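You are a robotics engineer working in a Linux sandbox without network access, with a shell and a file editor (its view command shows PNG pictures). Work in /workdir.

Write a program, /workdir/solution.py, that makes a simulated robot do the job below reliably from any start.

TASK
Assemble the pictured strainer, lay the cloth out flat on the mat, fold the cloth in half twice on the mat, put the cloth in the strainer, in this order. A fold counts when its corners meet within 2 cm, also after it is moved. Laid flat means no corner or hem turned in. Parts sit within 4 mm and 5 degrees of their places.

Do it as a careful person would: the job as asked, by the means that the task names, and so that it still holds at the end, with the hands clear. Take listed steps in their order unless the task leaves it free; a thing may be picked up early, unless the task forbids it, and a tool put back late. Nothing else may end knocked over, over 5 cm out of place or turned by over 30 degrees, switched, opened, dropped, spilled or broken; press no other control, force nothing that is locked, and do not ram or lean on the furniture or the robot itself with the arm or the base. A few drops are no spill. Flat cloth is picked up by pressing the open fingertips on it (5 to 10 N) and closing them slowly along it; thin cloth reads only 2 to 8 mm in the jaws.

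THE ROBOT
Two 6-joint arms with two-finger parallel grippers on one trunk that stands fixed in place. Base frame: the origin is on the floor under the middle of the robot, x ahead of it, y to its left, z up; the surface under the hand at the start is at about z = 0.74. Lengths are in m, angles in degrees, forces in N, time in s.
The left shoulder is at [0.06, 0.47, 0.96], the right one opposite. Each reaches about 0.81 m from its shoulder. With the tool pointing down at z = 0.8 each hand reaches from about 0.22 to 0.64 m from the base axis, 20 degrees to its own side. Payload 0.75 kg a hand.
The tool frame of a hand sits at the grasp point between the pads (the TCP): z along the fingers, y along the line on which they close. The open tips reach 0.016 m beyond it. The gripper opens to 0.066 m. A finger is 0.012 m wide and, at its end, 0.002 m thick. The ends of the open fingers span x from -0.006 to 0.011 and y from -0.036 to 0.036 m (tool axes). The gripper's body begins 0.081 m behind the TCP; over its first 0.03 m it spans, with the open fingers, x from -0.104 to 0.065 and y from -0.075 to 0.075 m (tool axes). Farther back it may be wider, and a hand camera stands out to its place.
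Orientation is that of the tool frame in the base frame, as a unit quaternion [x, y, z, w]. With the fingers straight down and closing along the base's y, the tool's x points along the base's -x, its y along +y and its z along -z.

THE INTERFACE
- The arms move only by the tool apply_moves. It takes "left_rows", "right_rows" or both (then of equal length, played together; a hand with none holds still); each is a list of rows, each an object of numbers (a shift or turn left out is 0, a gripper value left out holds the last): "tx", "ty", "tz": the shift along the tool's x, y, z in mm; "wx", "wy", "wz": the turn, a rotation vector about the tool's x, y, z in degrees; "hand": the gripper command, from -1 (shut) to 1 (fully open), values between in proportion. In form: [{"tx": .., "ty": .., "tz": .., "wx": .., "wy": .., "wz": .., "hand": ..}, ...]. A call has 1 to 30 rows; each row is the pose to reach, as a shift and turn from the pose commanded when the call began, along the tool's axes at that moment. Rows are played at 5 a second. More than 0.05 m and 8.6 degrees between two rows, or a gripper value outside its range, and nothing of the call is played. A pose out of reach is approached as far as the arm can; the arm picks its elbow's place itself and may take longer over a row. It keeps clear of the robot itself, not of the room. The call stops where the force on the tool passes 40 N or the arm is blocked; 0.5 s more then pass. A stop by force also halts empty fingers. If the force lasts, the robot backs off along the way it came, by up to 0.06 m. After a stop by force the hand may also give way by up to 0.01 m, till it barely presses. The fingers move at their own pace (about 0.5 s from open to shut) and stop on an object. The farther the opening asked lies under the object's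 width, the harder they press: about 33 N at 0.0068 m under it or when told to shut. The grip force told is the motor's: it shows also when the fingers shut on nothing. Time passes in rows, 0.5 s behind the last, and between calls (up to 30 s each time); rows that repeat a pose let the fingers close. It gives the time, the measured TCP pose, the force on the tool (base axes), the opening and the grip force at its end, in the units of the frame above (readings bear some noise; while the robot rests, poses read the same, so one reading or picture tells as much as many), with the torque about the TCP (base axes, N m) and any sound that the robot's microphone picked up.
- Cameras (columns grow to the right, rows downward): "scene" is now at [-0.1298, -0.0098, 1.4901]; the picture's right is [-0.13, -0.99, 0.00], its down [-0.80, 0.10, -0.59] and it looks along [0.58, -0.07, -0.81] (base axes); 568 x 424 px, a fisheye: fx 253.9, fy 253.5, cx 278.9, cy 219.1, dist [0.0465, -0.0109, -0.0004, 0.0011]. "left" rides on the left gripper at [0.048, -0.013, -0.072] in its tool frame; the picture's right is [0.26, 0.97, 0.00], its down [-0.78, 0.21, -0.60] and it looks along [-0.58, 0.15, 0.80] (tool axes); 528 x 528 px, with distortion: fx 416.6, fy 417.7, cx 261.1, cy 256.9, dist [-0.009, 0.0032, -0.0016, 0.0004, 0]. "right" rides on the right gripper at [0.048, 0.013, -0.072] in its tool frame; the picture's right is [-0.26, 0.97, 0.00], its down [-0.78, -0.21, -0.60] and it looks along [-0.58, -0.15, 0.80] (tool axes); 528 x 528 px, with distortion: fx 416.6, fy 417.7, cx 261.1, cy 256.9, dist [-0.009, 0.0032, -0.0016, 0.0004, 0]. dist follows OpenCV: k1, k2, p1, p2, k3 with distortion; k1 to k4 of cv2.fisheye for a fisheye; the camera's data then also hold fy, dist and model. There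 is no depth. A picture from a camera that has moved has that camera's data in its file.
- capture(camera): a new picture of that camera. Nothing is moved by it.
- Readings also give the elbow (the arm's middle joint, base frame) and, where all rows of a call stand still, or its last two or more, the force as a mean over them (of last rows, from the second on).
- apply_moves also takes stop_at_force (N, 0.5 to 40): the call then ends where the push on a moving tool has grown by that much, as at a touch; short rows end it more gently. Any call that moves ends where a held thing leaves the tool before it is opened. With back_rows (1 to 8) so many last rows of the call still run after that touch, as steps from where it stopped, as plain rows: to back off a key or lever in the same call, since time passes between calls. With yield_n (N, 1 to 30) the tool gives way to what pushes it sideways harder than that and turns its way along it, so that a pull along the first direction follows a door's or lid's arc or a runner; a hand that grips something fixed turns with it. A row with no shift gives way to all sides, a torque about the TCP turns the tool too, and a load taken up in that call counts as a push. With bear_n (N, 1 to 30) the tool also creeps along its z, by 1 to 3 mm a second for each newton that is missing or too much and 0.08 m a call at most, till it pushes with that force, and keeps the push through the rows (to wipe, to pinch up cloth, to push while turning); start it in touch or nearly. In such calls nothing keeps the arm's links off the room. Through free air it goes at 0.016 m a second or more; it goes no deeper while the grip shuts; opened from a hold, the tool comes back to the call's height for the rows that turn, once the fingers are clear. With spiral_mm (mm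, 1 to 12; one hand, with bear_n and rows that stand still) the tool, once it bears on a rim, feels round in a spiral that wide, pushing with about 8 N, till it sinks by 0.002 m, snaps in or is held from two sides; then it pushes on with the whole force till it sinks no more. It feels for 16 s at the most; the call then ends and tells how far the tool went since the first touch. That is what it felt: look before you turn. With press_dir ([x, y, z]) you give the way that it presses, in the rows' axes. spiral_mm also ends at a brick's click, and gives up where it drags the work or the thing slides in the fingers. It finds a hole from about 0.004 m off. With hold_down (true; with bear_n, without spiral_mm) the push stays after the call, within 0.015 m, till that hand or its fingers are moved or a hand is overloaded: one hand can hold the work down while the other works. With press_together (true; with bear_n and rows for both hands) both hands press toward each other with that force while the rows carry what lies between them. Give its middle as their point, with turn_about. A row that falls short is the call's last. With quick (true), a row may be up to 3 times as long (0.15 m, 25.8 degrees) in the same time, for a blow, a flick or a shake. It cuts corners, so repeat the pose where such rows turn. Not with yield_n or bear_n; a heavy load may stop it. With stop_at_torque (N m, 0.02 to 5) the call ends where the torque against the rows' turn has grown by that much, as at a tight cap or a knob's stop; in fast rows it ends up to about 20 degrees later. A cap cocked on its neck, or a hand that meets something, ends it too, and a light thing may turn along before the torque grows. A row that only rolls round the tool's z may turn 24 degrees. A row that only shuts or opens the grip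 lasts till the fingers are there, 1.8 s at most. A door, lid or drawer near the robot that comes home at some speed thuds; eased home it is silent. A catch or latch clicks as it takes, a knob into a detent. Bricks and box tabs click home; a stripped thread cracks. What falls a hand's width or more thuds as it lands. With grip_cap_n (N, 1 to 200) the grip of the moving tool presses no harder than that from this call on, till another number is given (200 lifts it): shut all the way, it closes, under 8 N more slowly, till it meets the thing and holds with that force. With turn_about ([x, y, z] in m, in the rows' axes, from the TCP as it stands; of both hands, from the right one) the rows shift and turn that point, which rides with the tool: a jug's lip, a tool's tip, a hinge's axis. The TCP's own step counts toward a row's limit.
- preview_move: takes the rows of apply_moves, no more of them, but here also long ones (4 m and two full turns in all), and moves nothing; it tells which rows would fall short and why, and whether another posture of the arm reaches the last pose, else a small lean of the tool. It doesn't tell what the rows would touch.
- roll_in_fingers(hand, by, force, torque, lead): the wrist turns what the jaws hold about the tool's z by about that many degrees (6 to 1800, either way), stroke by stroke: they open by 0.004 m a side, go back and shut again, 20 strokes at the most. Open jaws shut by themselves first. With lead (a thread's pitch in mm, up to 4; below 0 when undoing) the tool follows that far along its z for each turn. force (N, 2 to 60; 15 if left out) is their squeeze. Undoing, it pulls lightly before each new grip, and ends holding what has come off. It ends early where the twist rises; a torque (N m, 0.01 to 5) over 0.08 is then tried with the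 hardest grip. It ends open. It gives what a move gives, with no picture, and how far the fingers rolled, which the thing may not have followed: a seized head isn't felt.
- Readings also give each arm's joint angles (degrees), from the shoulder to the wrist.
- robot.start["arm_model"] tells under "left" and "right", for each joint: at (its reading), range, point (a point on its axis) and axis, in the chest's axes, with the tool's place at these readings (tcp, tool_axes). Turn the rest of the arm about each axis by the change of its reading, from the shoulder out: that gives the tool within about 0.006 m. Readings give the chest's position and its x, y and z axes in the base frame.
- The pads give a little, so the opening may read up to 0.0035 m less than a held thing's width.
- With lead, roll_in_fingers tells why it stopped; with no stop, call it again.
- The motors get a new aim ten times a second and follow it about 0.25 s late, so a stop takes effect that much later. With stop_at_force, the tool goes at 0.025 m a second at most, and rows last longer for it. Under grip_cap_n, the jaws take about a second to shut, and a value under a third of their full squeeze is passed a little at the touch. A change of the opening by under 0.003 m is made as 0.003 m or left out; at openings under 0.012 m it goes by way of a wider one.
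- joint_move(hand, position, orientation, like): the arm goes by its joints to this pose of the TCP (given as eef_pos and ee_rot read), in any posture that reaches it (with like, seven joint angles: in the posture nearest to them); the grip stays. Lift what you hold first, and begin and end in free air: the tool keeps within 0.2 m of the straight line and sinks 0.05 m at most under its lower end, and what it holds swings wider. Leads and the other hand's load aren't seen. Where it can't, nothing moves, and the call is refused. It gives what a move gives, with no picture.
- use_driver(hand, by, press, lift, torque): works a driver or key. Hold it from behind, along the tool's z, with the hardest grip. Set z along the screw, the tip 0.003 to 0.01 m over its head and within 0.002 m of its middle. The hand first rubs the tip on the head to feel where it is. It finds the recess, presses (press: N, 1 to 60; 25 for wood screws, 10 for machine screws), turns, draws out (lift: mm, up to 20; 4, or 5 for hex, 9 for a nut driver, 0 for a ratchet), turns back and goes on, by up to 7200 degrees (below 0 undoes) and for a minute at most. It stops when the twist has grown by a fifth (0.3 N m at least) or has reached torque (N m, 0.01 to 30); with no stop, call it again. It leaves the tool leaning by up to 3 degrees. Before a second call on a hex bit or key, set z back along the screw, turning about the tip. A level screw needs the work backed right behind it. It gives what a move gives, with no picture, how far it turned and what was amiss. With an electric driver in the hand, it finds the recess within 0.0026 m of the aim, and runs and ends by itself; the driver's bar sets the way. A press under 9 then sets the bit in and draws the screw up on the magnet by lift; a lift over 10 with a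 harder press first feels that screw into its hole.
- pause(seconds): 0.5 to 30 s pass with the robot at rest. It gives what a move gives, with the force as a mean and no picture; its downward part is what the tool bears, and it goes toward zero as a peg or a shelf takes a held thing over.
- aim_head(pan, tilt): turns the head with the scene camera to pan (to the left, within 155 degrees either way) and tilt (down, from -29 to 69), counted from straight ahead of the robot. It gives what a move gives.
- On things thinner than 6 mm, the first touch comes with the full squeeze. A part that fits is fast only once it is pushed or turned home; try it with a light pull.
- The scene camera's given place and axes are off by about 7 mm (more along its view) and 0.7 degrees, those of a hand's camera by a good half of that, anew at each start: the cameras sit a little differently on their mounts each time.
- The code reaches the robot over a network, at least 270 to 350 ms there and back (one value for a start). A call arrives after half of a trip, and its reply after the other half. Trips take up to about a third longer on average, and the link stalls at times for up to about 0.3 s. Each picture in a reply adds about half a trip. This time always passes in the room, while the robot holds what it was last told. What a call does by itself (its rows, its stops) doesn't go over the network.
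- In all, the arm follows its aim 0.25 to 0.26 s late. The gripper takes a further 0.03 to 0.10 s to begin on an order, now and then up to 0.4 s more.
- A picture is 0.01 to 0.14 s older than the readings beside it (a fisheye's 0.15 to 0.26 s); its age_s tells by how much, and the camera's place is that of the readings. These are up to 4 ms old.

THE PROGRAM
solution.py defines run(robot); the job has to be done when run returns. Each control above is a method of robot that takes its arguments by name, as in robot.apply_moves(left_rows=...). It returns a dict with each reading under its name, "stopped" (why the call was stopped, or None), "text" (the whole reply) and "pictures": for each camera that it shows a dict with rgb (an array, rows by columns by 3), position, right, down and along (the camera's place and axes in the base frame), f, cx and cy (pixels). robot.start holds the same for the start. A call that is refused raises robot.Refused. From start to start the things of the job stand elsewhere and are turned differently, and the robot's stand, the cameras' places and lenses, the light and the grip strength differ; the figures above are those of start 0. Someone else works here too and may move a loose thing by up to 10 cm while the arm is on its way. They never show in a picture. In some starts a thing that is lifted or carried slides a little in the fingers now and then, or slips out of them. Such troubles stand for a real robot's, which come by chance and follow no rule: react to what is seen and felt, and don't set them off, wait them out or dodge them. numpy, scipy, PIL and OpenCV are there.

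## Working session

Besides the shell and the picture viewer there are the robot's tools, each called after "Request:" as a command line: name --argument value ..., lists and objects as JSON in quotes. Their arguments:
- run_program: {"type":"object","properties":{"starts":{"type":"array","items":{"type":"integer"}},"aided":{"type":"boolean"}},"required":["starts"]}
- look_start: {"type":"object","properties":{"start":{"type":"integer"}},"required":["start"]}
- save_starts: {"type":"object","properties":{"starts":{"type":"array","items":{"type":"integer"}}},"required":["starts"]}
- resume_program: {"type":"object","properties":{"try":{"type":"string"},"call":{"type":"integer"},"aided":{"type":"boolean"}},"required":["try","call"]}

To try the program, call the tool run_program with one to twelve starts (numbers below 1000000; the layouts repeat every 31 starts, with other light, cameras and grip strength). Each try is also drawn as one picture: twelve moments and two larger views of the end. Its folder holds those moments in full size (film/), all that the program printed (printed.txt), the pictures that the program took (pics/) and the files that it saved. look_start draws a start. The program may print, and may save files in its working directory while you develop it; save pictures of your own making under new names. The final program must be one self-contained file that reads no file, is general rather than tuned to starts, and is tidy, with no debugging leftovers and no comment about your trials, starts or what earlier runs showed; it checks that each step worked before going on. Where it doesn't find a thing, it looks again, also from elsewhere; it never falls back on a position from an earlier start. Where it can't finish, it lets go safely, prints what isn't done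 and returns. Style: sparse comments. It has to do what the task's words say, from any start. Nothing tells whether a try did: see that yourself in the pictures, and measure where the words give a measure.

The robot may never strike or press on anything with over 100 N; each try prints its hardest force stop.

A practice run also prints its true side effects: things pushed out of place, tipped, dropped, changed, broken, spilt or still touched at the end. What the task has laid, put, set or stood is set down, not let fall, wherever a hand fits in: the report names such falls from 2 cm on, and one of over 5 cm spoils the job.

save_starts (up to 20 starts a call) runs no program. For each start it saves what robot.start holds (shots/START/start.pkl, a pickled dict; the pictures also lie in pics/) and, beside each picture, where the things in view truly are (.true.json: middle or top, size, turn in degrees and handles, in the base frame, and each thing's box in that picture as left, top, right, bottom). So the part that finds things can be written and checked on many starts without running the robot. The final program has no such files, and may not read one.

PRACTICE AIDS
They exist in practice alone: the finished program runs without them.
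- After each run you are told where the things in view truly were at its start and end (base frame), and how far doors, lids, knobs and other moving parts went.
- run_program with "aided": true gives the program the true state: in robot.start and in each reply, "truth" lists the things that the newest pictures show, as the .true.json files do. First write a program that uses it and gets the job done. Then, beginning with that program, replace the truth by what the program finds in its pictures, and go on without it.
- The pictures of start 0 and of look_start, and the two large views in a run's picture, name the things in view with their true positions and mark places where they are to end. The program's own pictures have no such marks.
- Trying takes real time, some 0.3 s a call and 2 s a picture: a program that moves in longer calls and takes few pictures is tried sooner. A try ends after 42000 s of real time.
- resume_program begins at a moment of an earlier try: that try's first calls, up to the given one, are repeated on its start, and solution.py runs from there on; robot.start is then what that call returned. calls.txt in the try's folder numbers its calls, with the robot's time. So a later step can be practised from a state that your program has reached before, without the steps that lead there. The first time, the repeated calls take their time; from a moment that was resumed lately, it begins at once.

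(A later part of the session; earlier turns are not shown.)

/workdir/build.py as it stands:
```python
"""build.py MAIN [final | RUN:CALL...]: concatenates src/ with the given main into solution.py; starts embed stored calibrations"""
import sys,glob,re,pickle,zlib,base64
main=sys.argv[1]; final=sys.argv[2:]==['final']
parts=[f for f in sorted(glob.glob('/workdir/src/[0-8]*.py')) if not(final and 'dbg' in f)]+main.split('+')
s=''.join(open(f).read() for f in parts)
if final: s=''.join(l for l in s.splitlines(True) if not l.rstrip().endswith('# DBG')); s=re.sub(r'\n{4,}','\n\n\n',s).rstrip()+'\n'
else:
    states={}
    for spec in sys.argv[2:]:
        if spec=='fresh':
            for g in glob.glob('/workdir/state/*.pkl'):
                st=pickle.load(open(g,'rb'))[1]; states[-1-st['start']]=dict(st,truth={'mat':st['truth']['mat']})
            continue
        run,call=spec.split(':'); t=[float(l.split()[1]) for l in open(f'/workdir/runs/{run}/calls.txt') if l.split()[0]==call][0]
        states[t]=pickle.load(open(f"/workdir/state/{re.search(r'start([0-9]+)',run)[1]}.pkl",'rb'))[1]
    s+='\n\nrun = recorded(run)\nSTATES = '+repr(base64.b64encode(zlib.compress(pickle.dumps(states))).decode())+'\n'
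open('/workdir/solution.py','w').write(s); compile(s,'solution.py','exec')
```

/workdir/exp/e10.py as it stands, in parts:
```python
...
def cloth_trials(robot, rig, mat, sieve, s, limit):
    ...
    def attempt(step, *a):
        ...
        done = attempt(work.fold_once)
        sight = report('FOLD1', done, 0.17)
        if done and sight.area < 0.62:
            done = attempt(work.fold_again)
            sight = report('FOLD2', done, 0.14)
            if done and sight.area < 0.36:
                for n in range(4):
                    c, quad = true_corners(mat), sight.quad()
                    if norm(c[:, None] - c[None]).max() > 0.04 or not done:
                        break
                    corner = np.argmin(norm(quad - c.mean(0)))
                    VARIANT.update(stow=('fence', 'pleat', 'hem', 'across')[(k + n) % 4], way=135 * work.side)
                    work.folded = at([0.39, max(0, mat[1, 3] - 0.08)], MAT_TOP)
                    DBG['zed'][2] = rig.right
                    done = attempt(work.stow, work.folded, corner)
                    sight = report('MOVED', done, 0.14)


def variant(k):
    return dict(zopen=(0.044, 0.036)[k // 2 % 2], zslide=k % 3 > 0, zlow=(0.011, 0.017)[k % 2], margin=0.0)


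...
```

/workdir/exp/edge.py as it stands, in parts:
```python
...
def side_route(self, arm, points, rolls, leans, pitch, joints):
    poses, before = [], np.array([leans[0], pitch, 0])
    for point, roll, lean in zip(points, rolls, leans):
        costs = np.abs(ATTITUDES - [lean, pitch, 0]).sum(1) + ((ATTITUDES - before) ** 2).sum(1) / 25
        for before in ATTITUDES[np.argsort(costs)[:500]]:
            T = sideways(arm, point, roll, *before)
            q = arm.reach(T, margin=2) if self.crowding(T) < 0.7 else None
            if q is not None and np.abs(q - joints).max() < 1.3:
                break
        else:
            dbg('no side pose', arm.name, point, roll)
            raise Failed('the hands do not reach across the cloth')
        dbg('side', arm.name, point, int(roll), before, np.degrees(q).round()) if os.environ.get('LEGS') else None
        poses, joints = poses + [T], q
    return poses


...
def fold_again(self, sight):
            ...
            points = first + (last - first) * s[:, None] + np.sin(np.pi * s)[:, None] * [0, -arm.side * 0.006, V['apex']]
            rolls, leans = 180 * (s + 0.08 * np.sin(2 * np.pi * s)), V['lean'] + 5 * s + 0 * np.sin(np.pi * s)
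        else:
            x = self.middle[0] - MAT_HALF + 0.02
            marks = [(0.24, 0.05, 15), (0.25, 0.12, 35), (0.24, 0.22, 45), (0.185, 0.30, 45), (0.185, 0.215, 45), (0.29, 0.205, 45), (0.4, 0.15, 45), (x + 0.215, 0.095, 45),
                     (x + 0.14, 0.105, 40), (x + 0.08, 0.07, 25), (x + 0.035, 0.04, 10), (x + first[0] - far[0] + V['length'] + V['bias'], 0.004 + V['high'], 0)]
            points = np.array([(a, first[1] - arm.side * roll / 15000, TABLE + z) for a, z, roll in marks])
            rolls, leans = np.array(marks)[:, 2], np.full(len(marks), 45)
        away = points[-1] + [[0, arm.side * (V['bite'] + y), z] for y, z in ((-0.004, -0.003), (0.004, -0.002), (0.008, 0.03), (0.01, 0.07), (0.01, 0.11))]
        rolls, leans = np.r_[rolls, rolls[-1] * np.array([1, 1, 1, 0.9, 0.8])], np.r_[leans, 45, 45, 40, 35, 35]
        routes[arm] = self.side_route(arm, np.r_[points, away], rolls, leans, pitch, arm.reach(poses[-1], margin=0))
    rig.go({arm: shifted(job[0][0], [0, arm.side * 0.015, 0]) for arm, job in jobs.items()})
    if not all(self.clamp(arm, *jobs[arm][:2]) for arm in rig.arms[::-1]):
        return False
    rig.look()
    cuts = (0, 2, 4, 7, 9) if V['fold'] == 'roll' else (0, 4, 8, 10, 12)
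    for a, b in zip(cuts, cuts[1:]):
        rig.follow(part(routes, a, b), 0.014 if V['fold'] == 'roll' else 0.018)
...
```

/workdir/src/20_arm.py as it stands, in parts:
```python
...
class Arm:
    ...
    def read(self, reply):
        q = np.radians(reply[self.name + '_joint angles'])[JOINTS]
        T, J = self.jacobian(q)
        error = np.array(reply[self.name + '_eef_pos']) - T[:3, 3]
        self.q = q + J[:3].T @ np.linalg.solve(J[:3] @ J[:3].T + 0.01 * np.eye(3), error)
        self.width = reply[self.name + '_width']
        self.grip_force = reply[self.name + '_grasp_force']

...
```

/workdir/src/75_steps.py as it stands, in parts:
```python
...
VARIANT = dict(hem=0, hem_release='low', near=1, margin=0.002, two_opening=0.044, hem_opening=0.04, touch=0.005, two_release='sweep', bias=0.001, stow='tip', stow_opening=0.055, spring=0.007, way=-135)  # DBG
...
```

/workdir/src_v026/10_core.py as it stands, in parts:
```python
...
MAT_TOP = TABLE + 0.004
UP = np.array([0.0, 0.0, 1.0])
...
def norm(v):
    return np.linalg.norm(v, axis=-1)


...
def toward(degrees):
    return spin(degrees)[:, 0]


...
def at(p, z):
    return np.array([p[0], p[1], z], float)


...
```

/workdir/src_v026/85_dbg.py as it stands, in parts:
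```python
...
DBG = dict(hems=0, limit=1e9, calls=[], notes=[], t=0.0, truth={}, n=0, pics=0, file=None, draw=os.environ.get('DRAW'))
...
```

```bash
cd /workdir && python3 - <<'E'
p='exp/edge.py'; s=open(p).read()
s=s.replace("""        away = points[-1] + [[0, arm.side * (V['bite'] + y), z] for y, z in ((-0.004, -0.003), (0.004, -0.002), (0.008, 0.03), (0.01, 0.07), (0.01, 0.11))]
""","""        off = toward(90 if arm is rig.left else 0 if V['fold'] == 'roll' else 180)
        away = points[-1] + [off * (V['bite'] + y) + UP * z for y, z in ((-0.004, -0.003), (0.006, -0.002), (0.008, 0.03), (0.01, 0.07), (0.01, 0.11))]
""")
s=s.replace("np.array([1, 1, 1, 0.9, 0.8])], np.r_[leans, 45, 45, 40, 35, 35]","np.array([1, 1, 0.9, 0.8, 0.7])], np.r_[leans, 45, 45, 45, 40, 35]")
open(p,'w').write(s)
E
python3 build.py exp/edge.py+exp/e10.py fresh && LEGS=1 python3 dry6.py roll zed; grep "side right\|no leg\|no side\|=====" /tmp/dbg.txt | cut -d']' -f2- | awk '/=====/{c++} c==5||c==7||c==8' | cut -c1-120;  python3 dry6.py stow mock
```

```text
-0.05 roll True rows 115 cpu 0.7 {'jump': 0.195, 'gap': 0.012}
-0.05 zed True rows 155 cpu 0.7 {'jump': 0.143, 'gap': 0.012}
0 roll True rows 119 cpu 0.8 {'jump': 0.255, 'gap': 0.012}
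0 zed True rows 155 cpu 0.8 {'jump': 0.143, 'gap': 0.012}
0.05 roll True rows 120 cpu 0.7 {'jump': 0.261, 'gap': 0.028}
0.05 zed True rows 156 cpu 0.8 {'jump': 0.148, 'gap': 0.021}
0.1 roll True rows 118 cpu 0.7 {'jump': 0.26, 'gap': 0.038}
0.1 zed True rows 152 cpu 0.7 {'jump': 0.16, 'gap': 0.024}
 ===== 0.05 roll
 side right [ 0.2524 -0.0093  0.7711] 21 [40. 15.  0.] [ 52.  36. 110.  84.  41.  -7.]
 side right [ 0.2767 -0.0072  0.8013] 45 [30. 10.  0.] [ 54.  30. 106.  60.  34.  45.]
 side right [ 0.3057 -0.0052  0.8306] 67 [30. 10.  0.] [ 51.  28. 104.  57.  34.  70.]
 side right [ 0.3348 -0.0038  0.8487] 82 [30. 15.  0.] [ 48.  28. 103.  66.  35.  75.]
 side right [ 0.3639 -0.0033  0.8536] 93 [35. 15.  0.] [ 45.  30. 102.  77.  35.  74.]
 side right [ 0.3929 -0.0035  0.8447] 106 [30. 15.  0.] [ 45.  32.  96.  62.  32. 101.]
 side right [ 0.422  -0.0046  0.8238] 126 [30. 15.  0.] [ 44.  36.  93.  59.  28. 122.]
 side right [ 0.4511 -0.0061  0.7942] 153 [40. 15.  0.] [ 42.  41.  92.  84.  24. 123.]
 side right [ 0.4753 -0.0077  0.766 ] 180 [ 45.  15. -10.] [ 44.  46.  90.  96.  13. 146.]
 side right [ 0.4893 -0.0077  0.763 ] 180 [55. 10.  0.] [ 36.  52.  83.  93.  36. 140.]
 side right [ 0.4993 -0.0077  0.764 ] 180 [55.  5.  0.] [ 34.  55.  76.  81.  42. 151.]
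 side right [ 0.5013 -0.0077  0.796 ] 162 [40. 15.  0.] [ 39.  46.  81.  63.  27. 151.]
 side right [ 0.5033 -0.0077  0.836 ] 144 [40. 15.  0.] [ 37.  43.  80.  66.  33. 132.]
 side right [ 0.5033 -0.0077  0.876 ] 125 [35. 15.  0.] [ 36.  40.  75.  52.  40. 128.]
 ===== 0.1 roll
 side right [0.2524 0.0407 0.7711] 21 [40. 15.  0.] [56. 41. 99. 79. 39.  4.]
 side right [0.2767 0.0428 0.8013] 45 [30. 10.  0.] [57. 36. 95. 53. 34. 57.]
 side right [0.3057 0.0448 0.8306] 67 [30. 10.  0.] [55. 34. 93. 50. 35. 81.]
 side right [0.3348 0.0462 0.8487] 82 [30. 15.  0.] [52. 34. 92. 59. 34. 86.]
 side right [0.3639 0.0467 0.8536] 93 [35. 15.  0.] [49. 35. 92. 71. 33. 84.]
 side right [0.3929 0.0465 0.8447] 106 [30. 15.  0.] [ 49.  38.  85.  53.  32. 113.]
 side right [0.422  0.0454 0.8238] 126 [30. 15.  0.] [ 48.  42.  82.  47.  28. 137.]
 side right [0.4511 0.0439 0.7942] 153 [40. 15.  0.] [ 46.  47.  82.  70.  22. 141.]
 side right [0.4753 0.0423 0.766 ] 180 [ 50.  10. -10.] [ 45.  52.  79.  87.  19. 158.]
 side right [0.4893 0.0423 0.763 ] 180 [55. 10.  0.] [ 41.  57.  72.  87.  32. 151.]
 side right [0.4993 0.0423 0.764 ] 180 [55.  5.  0.] [ 38.  60.  64.  75.  39. 162.]
 side right [0.5013 0.0423 0.796 ] 162 [40. 15.  0.] [ 43.  52.  69.  50.  27. 168.]
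 side right [0.5033 0.0423 0.836 ] 144 [40. 15.  0.] [ 41.  49.  69.  56.  32. 146.]
 side right [0.5033 0.0423 0.876 ] 125 [35. 15.  0.] [ 41.  47.  63.  45.  41. 139.]
 ===== 0.1 zed
 side right [0.24 0.04 0.79] 15 [45. 15.  0.] [ 56.  38. 103.  86.  40.  -9.]
 side right [0.25   0.0413 0.86  ] 35 [45. 15.  0.] [ 55.  29. 105.  85.  41.  15.]
 side right [0.24  0.042 0.96 ] 45 [45. 15.  0.] [ 57.  16. 104.  72.  41.  43.]
 side right [0.185 0.042 1.04 ] 45 [45. 15.  0.] [ 64.   6. 103.  57.  40.  66.]
 side right [0.185 0.042 0.955] 45 [40. 10.  0.] [ 67.  12. 106.  52.  33.  68.]
 side right [0.29  0.042 0.945] 45 [45. 15.  0.] [51. 23. 98. 70. 46. 42.]
 side right [0.4   0.042 0.89 ] 45 [45. 15.  0.] [41. 41. 77. 67. 55. 40.]
 side right [0.52  0.042 0.835] 45 [45. 10.  0.] [35. 67. 34. 52. 65. 57.]
 side right [0.445  0.0416 0.845 ] 40 [45. 15.  0.] [38. 52. 63. 63. 59. 37.]
 side right [0.385  0.0406 0.81  ] 25 [40. 15.  0.] [43. 48. 74. 58. 54. 25.]
 side right [0.34   0.0396 0.78  ] 10 [40. 15.  0.] [47. 47. 81. 59. 49.  9.]
 side right [0.3197 0.039  0.766 ] 0 [35. 15.  0.] [51. 48. 80. 49. 49. 11.]
 side right [0.3057 0.039  0.763 ] 0 [35. 15.  0.] [52. 47. 83. 50. 47. 10.]
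 side right [0.2957 0.039  0.764 ] 0 [35. 15.  0.] [53. 45. 85. 51. 46. 10.]
 side right [0.2937 0.039  0.796 ] 0 [45. 15.  0.] [51. 41. 92. 67. 45. -8.]
 side right [0.2917 0.039  0.836 ] 0 [40. 15.  0.] [52. 36. 89. 54. 48.  9.]
 side right [0.2917 0.039  0.876 ] 0 [35. 15.  0.] [53. 33. 83. 42. 55. 24.]
-0.05 stow_across0 True rows 113 cpu 1.2 {'jump': 0.139, 'gap': 0.364}
-0.05 mock_across0 True rows 99 cpu 0.9 {'jump': 0.122, 'gap': 0.333}
-0.05 stow_across3 True rows 125 cpu 2.4 {'jump': 0.206, 'gap': 0.003}
-0.05 mock_across3 True rows 114 cpu 1.0 {'jump': 0.206, 'gap': 0.003}
-0.05 stow_pleat0 True rows 92 cpu 2.5 {'jump': 0.12, 'gap': 0.329}
-0.05 mock_pleat0 True rows 83 cpu 0.8 {'jump': 0.198, 'gap': 0.35}
-0.05 stow_pleat3 FAILED no plan rows 15 cpu 0.4 {'jump': 0.117, 'gap': 0.015}
-0.05 mock_pleat3 FAILED no plan rows 1 cpu 0.3 {'jump': 0.0, 'gap': 0.015}
0 stow_across0 True rows 112 cpu 1.1 {'jump': 0.139, 'gap': 0.364}
0 mock_across0 True rows 97 cpu 0.9 {'jump': 0.144, 'gap': 0.333}
0 stow_across3 True rows 125 cpu 2.1 {'jump': 0.206, 'gap': 0.003}
0 mock_across3 True rows 115 cpu 1.0 {'jump': 0.206, 'gap': 0.003}
0 stow_pleat0 True rows 89 cpu 5.0 {'jump': 0.12, 'gap': 0.329}
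0 mock_pleat0 True rows 83 cpu 0.9 {'jump': 0.186, 'gap': 0.35}
0 stow_pleat3 FAILED no plan rows 15 cpu 0.4 {'jump': 0.117, 'gap': 0.015}
0 mock_pleat3 FAILED no plan rows 1 cpu 0.4 {'jump': 0.0, 'gap': 0.015}
0.05 stow_across0 FAILED no plan rows 14 cpu 0.4 {'jump': 0.102, 'gap': 0.017}
0.05 mock_across0 FAILED no plan rows 1 cpu 0.4 {'jump': 0.0, 'gap': 0.017}
0.05 stow_across3 True rows 111 cpu 1.4 {'jump': 0.235, 'gap': 0.012}
0.05 mock_across3 True rows 116 cpu 1.0 {'jump': 0.195, 'gap': 0.012}
0.05 stow_pleat0 True rows 104 cpu 4.0 {'jump': 0.186, 'gap': 0.017}
0.05 mock_pleat0 True rows 100 cpu 0.9 {'jump': 0.186, 'gap': 0.017}
0.05 stow_pleat3 FAILED no plan rows 14 cpu 0.3 {'jump': 0.091, 'gap': 0.012}
0.05 mock_pleat3 FAILED no plan rows 1 cpu 0.3 {'jump': 0.0, 'gap': 0.012}
0.1 stow_across0 FAILED no plan rows 22 cpu 0.3 {'jump': 0.246, 'gap': 0.013}
0.1 mock_across0 FAILED no plan rows 1 cpu 0.2 {'jump': 0.0, 'gap': 0.015}
0.1 stow_across3 FAILED no plan rows 8 cpu 0.3 {'jump': 0.246, 'gap': 0.012}
0.1 mock_across3 FAILED no plan rows 1 cpu 0.2 {'jump': 0.0, 'gap': 0.012}
0.1 stow_pleat0 True rows 99 cpu 1.1 {'jump': 0.246, 'gap': 0.013}
0.1 mock_pleat0 True rows 104 cpu 0.7 {'jump': 0.171, 'gap': 0.012}
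0.1 stow_pleat3 FAILED no plan rows 13 cpu 0.2 {'jump': 0.097, 'gap': 0.012}
0.1 mock_pleat3 FAILED no plan rows 1 cpu 0.2 {'jump': 0.0, 'gap': 0.012}
```

```bash
cd /workdir && python3 - <<'E'
p='exp/edge.py'; s=open(p).read()
s=s.replace("if q is not None and np.abs(q - joints).max() < 1.3:","if q is not None and q[4] > 0.3 and np.abs(q - joints).max() < 1.3:")
open(p,'w').write(s)
s=open('exp/e10.py').read()
s=s.replace("""                    VARIANT.update(stow=('fence', 'pleat', 'hem', 'across')[(k + n) % 4], way=135 * work.side)
                    work.folded = at([0.39, max(0, mat[1, 3] - 0.08)], MAT_TOP)
                    DBG['zed'][2] = rig.right
                    done = attempt(work.stow, work.folded, corner)
""","""                    work.folded = at([0.41, mat[1, 3] - 0.03], MAT_TOP)
                    DBG['zed'][2] = rig.right
                    for style in ('across', 'pleat')[::-1 if n % 2 else 1]:
                        VARIANT.update(stow=style, way=-135 if n % 2 else -45, inset=(0.025, 0.02)[(k + n // 2) % 2])
                        t0 = DBG['t']
                        done = attempt(work.stow, work.folded, corner)
                        if DBG['t'] > t0:
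                            break
""")
s=s.replace("""    return dict(zopen=(0.044, 0.036)[k // 2 % 2], zslide=k % 3 > 0, zlow=(0.011, 0.017)[k % 2], margin=0.0)""","""    return dict(turn=k % 2, fold=('roll', 'zed')[k // 2 % 2])""")
s=s.replace("norm(c[:, None] - c[None]).max() > 0.04 or","norm(c[:, None] - c[None]).max() > 0.045 or")
open('exp/e11.py','w').write(s)
E
python3 build.py exp/edge.py+exp/e11.py fresh && python3 dry6.py roll zed && python3 dry3.py corner tri far sq0 sq1
```

```text
-0.05 roll True rows 115 cpu 0.6 {'jump': 0.195, 'gap': 0.012}
-0.05 zed True rows 155 cpu 0.7 {'jump': 0.143, 'gap': 0.012}
0 roll True rows 119 cpu 0.7 {'jump': 0.255, 'gap': 0.012}
0 zed True rows 155 cpu 0.7 {'jump': 0.143, 'gap': 0.012}
0.05 roll True rows 120 cpu 0.7 {'jump': 0.261, 'gap': 0.028}
0.05 zed True rows 156 cpu 0.7 {'jump': 0.148, 'gap': 0.021}
0.1 roll True rows 118 cpu 0.7 {'jump': 0.26, 'gap': 0.038}
0.1 zed True rows 152 cpu 0.7 {'jump': 0.16, 'gap': 0.024}
-0.05 corner True rows 188 cpu 1.8 {'jump': 0.253, 'gap': 0.111}
-0.05 tri True rows 98 cpu 5.8 {'jump': 0.23, 'gap': 0.011}
-0.05 far True rows 116 cpu 3.0 {'jump': 0.189, 'gap': 0.013}
-0.05 sq0 True rows 62 cpu 4.0 {'jump': 0.153, 'gap': 0.016}
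-0.05 sq1 True rows 56 cpu 3.5 {'jump': 0.126, 'gap': 0.02}
0 corner True rows 187 cpu 1.7 {'jump': 0.294, 'gap': 0.112}
0 tri True rows 104 cpu 6.2 {'jump': 0.202, 'gap': 0.011}
0 far True rows 118 cpu 3.0 {'jump': 0.171, 'gap': 0.025}
0 sq0 True rows 66 cpu 3.6 {'jump': 0.151, 'gap': 0.018}
0 sq1 True rows 58 cpu 3.7 {'jump': 0.183, 'gap': 0.01}
0.05 corner True rows 195 cpu 1.8 {'jump': 0.317, 'gap': 0.106}
0.05 tri True rows 98 cpu 5.3 {'jump': 0.165, 'gap': 0.013}
0.05 far True rows 120 cpu 3.0 {'jump': 0.176, 'gap': 0.013}
0.05 sq0 True rows 64 cpu 3.3 {'jump': 0.125, 'gap': 0.02}
0.05 sq1 True rows 55 cpu 3.9 {'jump': 0.124, 'gap': 0.02}
0.1 corner True rows 200 cpu 1.8 {'jump': 0.284, 'gap': 0.112}
0.1 tri True rows 99 cpu 4.7 {'jump': 0.177, 'gap': 0.014}
0.1 far FAILED no two corners of the cloth are in reach rows 21 cpu 1.3 {'jump': 0.135, 'gap': 0.022}
0.1 sq0 True rows 44 cpu 2.4 {'jump': 0.135, 'gap': 0.022}
0.1 sq1 True rows 53 cpu 4.1 {'jump': 0.135, 'gap': 0.018}
```

Request:
run_program --starts '[0,1,2,3,4,5,6,7,8,9]' --aided true

```text
start 0: the program ran to its end; ended at 449 s after 211 calls; force stops 0; side effects: none; picture: runs/030_start0/film.png
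truly, at the start (base frame, m): bearer rail middle [0.568, -0.399, 0.757], turned -91.0 degrees; bearer rail middle [0.756, -0.447, 0.757], turned -93.0 degrees; bearer rail middle [0.659, -0.173, 0.757], turned -86.0 degrees; strainer middle [0.387, 0.274, 0.758], turned -86.0 degrees; cloth middle [0.605, 0.208, 0.757], its own corners [[0.647, 0.301, 0.741], [0.632, 0.202, 0.741], [0.604, 0.084, 0.748], [0.618, 0.283, 0.747]], 27% lying open; mat top [0.453, -0.05, 0.744], turned 90.0 degrees; strain sieve top [0.387, 0.274, 0.751], turned -86.0 degrees; stoneware dish middle [0.398, -0.375, 0.765], turned -90.0 degrees
truly, at the end (base frame, m): bearer rail middle [0.568, -0.399, 0.757], turned -91.0 degrees; bearer rail middle [0.756, -0.447, 0.757], turned -93.0 degrees; bearer rail middle [0.659, -0.173, 0.757], turned -86.0 degrees; strainer middle [0.363, 0.54, 0.758], turned -87.0 degrees; cloth middle [0.35, -0.066, 0.753], its own corners [[0.374, -0.053, 0.756], [0.336, -0.245, 0.745], [0.444, -0.077, 0.76], [0.317, 0.117, 0.748]], 50% lying open; mat top [0.453, -0.05, 0.744], turned 90.0 degrees; strain sieve top [0.363, 0.54, 0.751], turned -87.0 degrees

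start 1: the program ran to its end; ended at 493 s after 206 calls; force stops 0; side effects: none; picture: runs/030_start1/film.png
truly, at the start (base frame, m): bearer rail middle [0.558, -0.252, 0.757], turned -96.0 degrees; bearer rail middle [0.716, -0.315, 0.757], turned -87.0 degrees; bearer rail middle [0.633, -0.25, 0.757], turned -81.0 degrees; strainer middle [0.381, 0.395, 0.758], turned -84.0 degrees; cloth middle [0.584, 0.402, 0.755], its own corners [[0.677, 0.468, 0.742], [0.644, 0.372, 0.741], [0.53, 0.336, 0.741], [0.572, 0.469, 0.774]], 31% lying open; mat top [0.453, 0.1, 0.744], turned 90.0 degrees; strain sieve top [0.381, 0.395, 0.751], turned -84.0 degrees
truly, at the end (base frame, m): bearer rail middle [0.558, -0.252, 0.757], turned -96.0 degrees; bearer rail middle [0.716, -0.315, 0.757], turned -87.0 degrees; bearer rail middle [0.633, -0.25, 0.757], turned -81.0 degrees; strainer middle [0.36, 0.541, 0.758], turned -84.0 degrees; cloth middle [0.332, 0.097, 0.753], its own corners [[0.244, 0.228, 0.757], [0.301, 0.208, 0.755], [0.301, -0.059, 0.754], [0.436, 0.113, 0.745]], 49% lying open; mat top [0.453, 0.1, 0.744], turned 90.0 degrees; strain sieve top [0.36, 0.541, 0.751], turned -84.0 degrees; stoneware dish middle [0.398, -0.225, 0.765], turned -90.0 degrees

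start 2: the program ran to its end; ended at 458 s after 198 calls; force stops 0; side effects: none; picture: runs/030_start2/film.png
truly, at the start (base frame, m): bearer rail middle [0.565, -0.299, 0.757], turned -91.0 degrees; bearer rail middle [0.603, -0.27, 0.757], turned -90.0 degrees; bearer rail middle [0.685, -0.237, 0.757], turned -92.0 degrees; strainer middle [0.386, 0.444, 0.758], turned -179.0 degrees; cloth middle [0.571, 0.336, 0.757], its own corners [[0.643, 0.421, 0.741], [0.642, 0.331, 0.744], [0.532, 0.228, 0.742], [0.58, 0.382, 0.762]], 27% lying open; mat top [0.453, 0.05, 0.744], turned 90.0 degrees; strain sieve top [0.386, 0.444, 0.751], turned -179.0 degrees; stoneware dish middle [0.398, -0.275, 0.765], turned -90.0 degrees; leaflet middle [0.794, 0.161, 0.873], turned -94.0 degrees
truly, at the end (base frame, m): bearer rail middle [0.565, -0.299, 0.757], turned -91.0 degrees; bearer rail middle [0.603, -0.27, 0.757], turned -90.0 degrees; bearer rail middle [0.685, -0.237, 0.757], turned -92.0 degrees; strainer middle [0.364, 0.541, 0.758], turned -179.0 degrees; cloth middle [0.403, 0.045, 0.746], its own corners [[0.546, -0.082, 0.755], [0.275, -0.096, 0.749], [0.261, 0.165, 0.741], [0.524, 0.191, 0.745]], 95% lying open; mat top [0.453, 0.05, 0.744], turned 90.0 degrees; strain sieve top [0.364, 0.541, 0.751], turned -179.0 degrees; stoneware dish middle [0.398, -0.275, 0.765], turned -90.0 degrees

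start 3: the program ran to its end; ended at 425 s after 175 calls; force stops 0; side effects: none; picture: runs/030_start3/film.png
truly, at the start (base frame, m): bearer rail middle [0.552, -0.363, 0.757], turned -89.0 degrees; bearer rail middle [0.601, -0.381, 0.757], turned -90.0 degrees; bearer rail middle [0.692, -0.368, 0.757], turned -91.0 degrees; strainer middle [0.378, 0.307, 0.758], turned 7.0 degrees; cloth middle [0.599, 0.244, 0.757], its own corners [[0.668, 0.329, 0.741], [0.64, 0.242, 0.741], [0.576, 0.154, 0.741], [0.602, 0.232, 0.781]], 29% lying open; mat top [0.453, -0.05, 0.744], turned 90.0 degrees; strain sieve top [0.378, 0.307, 0.751], turned 7.0 degrees
truly, at the end (base frame, m): bearer rail middle [0.552, -0.363, 0.757], turned -89.0 degrees; bearer rail middle [0.601, -0.381, 0.757], turned -90.0 degrees; bearer rail middle [0.692, -0.368, 0.757], turned -91.0 degrees; strainer middle [0.357, 0.536, 0.758], turned 6.0 degrees; cloth middle [0.33, -0.024, 0.753], its own corners [[0.321, -0.166, 0.757], [0.479, -0.008, 0.745], [0.27, 0.091, 0.781], [0.291, 0.083, 0.754]], 47% lying open; mat top [0.453, -0.05, 0.744], turned 90.0 degrees; strain sieve top [0.357, 0.536, 0.751], turned 6.0 degrees; stoneware dish middle [0.398, -0.375, 0.765], turned -90.0 degrees

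start 4: the program ran to its end; ended at 407 s after 185 calls; force stops 0; side effects: none; picture: runs/030_start4/film.png
truly, at the start (base frame, m): bearer rail middle [0.549, -0.298, 0.757], turned -89.0 degrees; bearer rail middle [0.6, -0.284, 0.757], turned -87.0 degrees; bearer rail middle [0.706, -0.346, 0.757], turned -76.0 degrees; strainer middle [0.381, 0.453, 0.758], turned 7.0 degrees; cloth middle [0.604, 0.359, 0.758], its own corners [[0.682, 0.435, 0.741], [0.678, 0.334, 0.741], [0.567, 0.3, 0.741], [0.618, 0.408, 0.765]], 28% lying open; mat top [0.453, 0.05, 0.744], turned 90.0 degrees; strain sieve top [0.381, 0.453, 0.751], turned 7.0 degrees; stoneware dish middle [0.398, -0.275, 0.765], turned -90.0 degrees; leaflet middle [0.728, 0.028, 0.873], turned -90.0 degrees
truly, at the end (base frame, m): bearer rail middle [0.549, -0.298, 0.757], turned -89.0 degrees; bearer rail middle [0.6, -0.284, 0.757], turned -87.0 degrees; bearer rail middle [0.706, -0.346, 0.757], turned -76.0 degrees; strainer middle [0.366, 0.548, 0.758], turned 7.0 degrees; cloth middle [0.356, 0.041, 0.745], its own corners [[0.495, 0.099, 0.747], [0.227, 0.107, 0.736], [0.218, 0.105, 0.731], [0.491, 0.1, 0.745]], 51% lying open; mat top [0.453, 0.05, 0.744], turned 90.0 degrees; strain sieve top [0.366, 0.548, 0.751], turned 7.0 degrees

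start 5: the program ran to its end; ended at 464 s after 193 calls; force stops 0; side effects: none; picture: runs/030_start5/film.png
truly, at the start (base frame, m): bearer rail middle [0.554, -0.361, 0.757], turned -89.0 degrees; bearer rail middle [0.635, -0.387, 0.757], turned -93.0 degrees; bearer rail middle [0.71, -0.41, 0.757], turned 96.0 degrees; strainer middle [0.372, 0.295, 0.758], turned -94.0 degrees; cloth middle [0.617, 0.239, 0.763], its own corners [[0.661, 0.328, 0.741], [0.643, 0.229, 0.741], [0.601, 0.123, 0.746], [0.646, 0.312, 0.765]], 22% lying open; mat top [0.453, -0.05, 0.744], turned 90.0 degrees; strain sieve top [0.372, 0.295, 0.751], turned -94.0 degrees; stoneware dish middle [0.398, -0.375, 0.765], turned -90.0 degrees
truly, at the end (base frame, m): bearer rail middle [0.554, -0.361, 0.757], turned -89.0 degrees; bearer rail middle [0.635, -0.387, 0.757], turned -93.0 degrees; bearer rail middle [0.71, -0.41, 0.757], turned 96.0 degrees; strainer middle [0.359, 0.545, 0.758], turned -94.0 degrees; cloth middle [0.346, -0.031, 0.753], its own corners [[0.309, 0.084, 0.758], [0.302, 0.087, 0.763], [0.498, -0.023, 0.749], [0.316, -0.153, 0.751]], 46% lying open; mat top [0.453, -0.05, 0.744], turned 90.0 degrees; strain sieve top [0.359, 0.545, 0.751], turned -94.0 degrees; stoneware dish middle [0.398, -0.375, 0.765], turned -90.0 degrees

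start 6: the program ran to its end; ended at 470 s after 204 calls; force stops 0; side effects: none; picture: runs/030_start6/film.png
truly, at the start (base frame, m): bearer rail middle [0.553, -0.373, 0.757], turned -87.0 degrees; bearer rail middle [0.603, -0.385, 0.757], turned -89.0 degrees; bearer rail middle [0.682, -0.332, 0.757], turned -92.0 degrees; strainer middle [0.375, 0.323, 0.758], turned 84.0 degrees; cloth middle [0.613, 0.262, 0.758], its own corners [[0.685, 0.328, 0.741], [0.648, 0.24, 0.741], [0.573, 0.196, 0.749], [0.603, 0.341, 0.757]], 23% lying open; mat top [0.453, -0.05, 0.744], turned 90.0 degrees; strain sieve top [0.375, 0.323, 0.751], turned 84.0 degrees; stoneware dish middle [0.398, -0.375, 0.765], turned -90.0 degrees
truly, at the end (base frame, m): bearer rail middle [0.553, -0.373, 0.757], turned -87.0 degrees; bearer rail middle [0.603, -0.385, 0.757], turned -89.0 degrees; bearer rail middle [0.682, -0.332, 0.757], turned -92.0 degrees; strainer middle [0.372, 0.537, 0.758], turned 83.0 degrees; cloth middle [0.355, -0.016, 0.746], its own corners [[0.222, 0.059, 0.728], [0.488, 0.034, 0.745], [0.503, 0.029, 0.745], [0.233, 0.063, 0.743]], 49% lying open; mat top [0.453, -0.05, 0.744], turned 90.0 degrees; strain sieve top [0.372, 0.537, 0.751], turned 83.0 degrees

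start 7: the program ran to its end; ended at 448 s after 202 calls; force stops 0; side effects: none; picture: runs/030_start7/film.png
truly, at the start (base frame, m): bearer rail middle [0.557, -0.435, 0.757], turned -92.0 degrees; bearer rail middle [0.603, -0.37, 0.757], turned -90.0 degrees; bearer rail middle [0.653, -0.29, 0.757], turned -98.0 degrees; strainer middle [0.385, 0.282, 0.758], turned -84.0 degrees; cloth middle [0.596, 0.262, 0.756], its own corners [[0.646, 0.353, 0.741], [0.627, 0.245, 0.741], [0.562, 0.154, 0.741], [0.618, 0.323, 0.742]], 25% lying open; mat top [0.453, -0.05, 0.744], turned 90.0 degrees; strain sieve top [0.385, 0.282, 0.751], turned -84.0 degrees; stoneware dish middle [0.398, -0.375, 0.765], turned -90.0 degrees
truly, at the end (base frame, m): bearer rail middle [0.557, -0.435, 0.757], turned -92.0 degrees; bearer rail middle [0.603, -0.37, 0.757], turned -90.0 degrees; bearer rail middle [0.653, -0.29, 0.757], turned -98.0 degrees; strainer middle [0.368, 0.541, 0.758], turned -85.0 degrees; cloth middle [0.41, -0.028, 0.746], its own corners [[0.273, 0.038, 0.745], [0.278, 0.04, 0.746], [0.546, 0.037, 0.751], [0.547, 0.034, 0.749]], 53% lying open; mat top [0.453, -0.05, 0.744], turned 90.0 degrees; strain sieve top [0.368, 0.541, 0.751], turned -85.0 degrees; stoneware dish middle [0.398, -0.375, 0.765], turned -90.0 degrees

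start 8: the program ran to its end; ended at 439 s after 197 calls; force stops 0; side effects: none; picture: runs/030_start8/film.png
truly, at the start (base frame, m): bearer rail middle [0.551, -0.399, 0.757], turned -88.0 degrees; bearer rail middle [0.601, -0.373, 0.757], turned -92.0 degrees; bearer rail middle [0.677, -0.373, 0.757], turned -80.0 degrees; strainer middle [0.381, 0.253, 0.758], turned -94.0 degrees; cloth middle [0.566, 0.271, 0.756], its own corners [[0.646, 0.341, 0.741], [0.645, 0.252, 0.747], [0.518, 0.185, 0.741], [0.494, 0.319, 0.783]], 31% lying open; mat top [0.453, -0.05, 0.744], turned 90.0 degrees; strain sieve top [0.381, 0.253, 0.751], turned -94.0 degrees; stoneware dish middle [0.398, -0.375, 0.765], turned -90.0 degrees
truly, at the end (base frame, m): bearer rail middle [0.551, -0.399, 0.757], turned -88.0 degrees; bearer rail middle [0.601, -0.373, 0.757], turned -92.0 degrees; bearer rail middle [0.677, -0.373, 0.757], turned -80.0 degrees; strainer middle [0.369, 0.541, 0.758], turned -94.0 degrees; cloth middle [0.316, 0.013, 0.751], its own corners [[0.4, 0.068, 0.745], [0.331, -0.162, 0.745], [0.449, -0.006, 0.751], [0.311, 0.139, 0.745]], 46% lying open; mat top [0.453, -0.05, 0.744], turned 90.0 degrees; strain sieve top [0.369, 0.541, 0.751], turned -94.0 degrees; stoneware dish middle [0.398, -0.375, 0.765], turned -90.0 degrees

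start 9: the program ran to its end; ended at 433 s after 207 calls; force stops 0; side effects: none; picture: runs/030_start9/film.png
truly, at the start (base frame, m): bearer rail middle [0.545, -0.376, 0.757], turned -92.0 degrees; bearer rail middle [0.601, -0.354, 0.757], turned -83.0 degrees; bearer rail middle [0.679, -0.311, 0.757], turned 91.0 degrees; strainer middle [0.392, 0.32, 0.758], turned -93.0 degrees; cloth middle [0.601, 0.298, 0.757], its own corners [[0.647, 0.389, 0.741], [0.63, 0.29, 0.741], [0.591, 0.186, 0.766], [0.613, 0.357, 0.742]], 27% lying open; mat top [0.453, 0.0, 0.744], turned 90.0 degrees; strain sieve top [0.392, 0.32, 0.751], turned -93.0 degrees
truly, at the end (base frame, m): bearer rail middle [0.545, -0.376, 0.757], turned -92.0 degrees; bearer rail middle [0.601, -0.354, 0.757], turned -83.0 degrees; bearer rail middle [0.679, -0.311, 0.757], turned 91.0 degrees; strainer middle [0.366, 0.537, 0.758], turned -94.0 degrees; cloth middle [0.42, -0.047, 0.75], its own corners [[0.576, 0.045, 0.746], [0.304, 0.066, 0.751], [0.269, -0.091, 0.748], [0.471, -0.068, 0.745]], 64% lying open; mat top [0.453, 0.0, 0.744], turned 90.0 degrees; strain sieve top [0.366, 0.537, 0.751], turned -94.0 degrees; stoneware dish middle [0.398, -0.325, 0.765], turned -90.0 degrees
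```

```bash
cd /workdir; for s in 0 1 2 3 4 5 6 7 8 9; do echo "== $s"; grep -h "FLAT\|FOLD\|TROUBLE\|STOPPED\|Z \|seen off\|under\|clamped\|FAILED\|STEP\|REFUSED" runs/030_start$s/dbg.txt | cut -c1-215 | sed 's/, /,/g'; done
```

```text
== 0
[49 105s p5] STEP corner True [15.6,15.6]
[77 159s p9] STEP hem True [39.8,40.3]
[92 196s p11] STOPPED stopped in row 3 (left hand): the held thing left the tool; the commanded pose is now the measured one
[92 196s p11] STEP hem False [0.0,2.3]
[133 293s p16] STEP corner True [15.6,15.6]
[148 319s p20] STOPPED stopped in row 3 (right hand): the held thing left the tool; the commanded pose is now the measured one
[148 319s p20] STEP hem False [13.0,14.0]
[204 441s p24] STEP corner True [16.1,15.6]
== 1
[59 132s p6] STEP corner True [15.5,15.5]
[62 135s p8] TROUBLE no two corners of the cloth are in reach
[62 135s p8] STEP hem False [65.5,65.9]
[95 215s p11] STEP corner True [15.5,16.3]
[115 279s p13] STEP hem True [40.3,40.3]
[119 285s p15] FLAT open 0.96 top 0.769 [[290,110,7],[549,108,1],[556,-159,12],[298,-146,19]] sides [259 267 258 256]
[162 384s p22] FOLD1 open 0.5 gaps [([-6,-1,-14],-11),([-5,-1,-3],10)] most 277 [[499,35,13],[494,34,10],[223,58,-11],[229,59,3]]
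[198 482s p24] STEP corner True [16.3,16.3]
== 2
[52 105s p5] STEP corner True [16.6,16.2]
[96 213s p11] STEP corner True [16.2,15.8]
[147 330s p15] STEP corner True [15.8,15.8]
[195 454s p22] STEP corner True [15.5,15.8]
== 3
[62 157s p7] STEP corner True [15.6,16.2]
[84 211s p11] STEP hem True [40.5,39.9]
[88 218s p13] FLAT open 0.98 top 0.756 [[565,-117,9],[299,-124,1],[294,150,2],[561,143,1]] sides [266 274 267 260]
[134 321s p20] FOLD1 open 0.49 gaps [([-6,-1,-2],7),([5,1,-11],-19)] most 274 [[237,116,-19],[232,115,-8],[505,95,9],[499,94,7]]
[172 421s p22] STEP corner True [16.4,15.8]
== 4
[32 59s p4] STEP corner False [0.0,65.9]
[85 191s p9] STEP corner True [16.0,16.2]
[117 259s p11] STEP hem True [39.8,40.2]
[136 303s p13] STEP hem True [29.8,30.1]
[140 310s p15] FLAT open 0.96 top 0.759 [[286,127,1],[291,-142,1],[549,-147,15],[539,124,11]] sides [269 258 271 253]
[185 406s p22] FOLD1 open 0.51 gaps [([-9,-2,-5],-13),([-4,1,-2],1)] most 277 [[492,49,3],[224,59,-8],[215,57,-13],[488,50,1]]
== 5
[59 133s p6] STEP corner True [16.3,15.7]
[87 195s p8] STEP hem True [40.3,40.0]
[107 244s p10] STEP hem True [30.4,29.4]
[111 250s p12] FLAT open 0.95 top 0.763 [[554,146,15],[302,131,19],[291,-125,4],[565,-121,9]] sides [252 257 274 267]
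[155 354s p19] FOLD1 open 0.5 gaps [([1,-2,-2],-2),([16,-4,-17],3)] most 277 [[505,102,3],[489,107,20],[228,124,0],[229,122,-2]]
[189 458s p21] STEP corner True [16.0,15.7]
== 6
[57 117s p5] STEP corner True [15.9,16.1]
[100 223s p11] STEP corner True [16.2,16.2]
[121 267s p15] STEP hem True [39.5,40.1]
[141 335s p17] STEP hem True [30.2,30.2]
[145 341s p19] FLAT open 0.98 top 0.763 [[555,-117,6],[584,138,19],[327,191,-3],[283,-79,2]] sides [257 264 274 275]
[204 469s p28] FOLD1 open 0.49 gaps [([-11,-4,-15],-16),([-15,5,0],1)] most 283 [[228,106,-16],[494,84,1],[509,80,1],[239,110,-1]]
== 7
[54 108s p5] STEP corner True [15.6,16.3]
[80 166s p9] STEP hem True [39.7,39.9]
[100 216s p11] STEP hem True [29.8,29.6]
[108 228s p15] FLAT open 0.98 top 0.752 [[540,-132,5],[270,-104,0],[289,165,4],[564,132,1]] sides [271 270 277 265]
[165 354s p26] FOLD1 open 0.5 gaps [([1,-2,-1],4),([-1,-1,-1],-3)] most 275 [[230,118,-3],[231,119,-2],[504,99,5],[505,97,4]]
[197 439s p26] STEP hem True [39.8,39.6]
== 8
[65 158s p7] STEP corner True [16.5,16.2]
[89 213s p11] STEP hem True [40.0,40.2]
[93 219s p13] FLAT open 0.97 top 0.759 [[542,148,1],[545,-115,1],[284,-132,1],[269,139,3]] sides [263 262 271 273]
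[139 320s p20] FOLD1 open 0.5 gaps [([1,-1,-1],-9),([-1,-7,-4],5)] most 274 [[489,95,5],[217,114,-9],[216,115,-8],[490,102,9]]
[146 339s p20] STOPPED stopped in row 4 (right hand): the held thing left the tool; the commanded pose is now the measured one
[146 339s p20] STEP hem False [7.3,11.1]
[189 429s p25] STEP corner True [15.7,15.9]
== 9
[51 103s p5] STEP corner True [15.9,15.9]
[65 129s p9] STOPPED stopped in row 4 (left hand): the held thing left the tool; the commanded pose is now the measured one
[65 129s p9] STEP hem False [5.7,6.9]
[88 186s p11] STEP hem True [40.2,39.9]
[96 197s p15] FLAT open 0.97 top 0.755 [[294,143,5],[300,-131,9],[567,-135,1],[557,126,1]] sides [274 267 261 264]
[172 356s p28] FOLD1 open 0.5 gaps [([-3,2,-11],-8),([-10,-7,-7],9)] most 279 [[504,48,16],[229,53,3],[226,55,-8],[494,41,9]]
[203 425s p28] STEP hem True [39.9,39.6]
```

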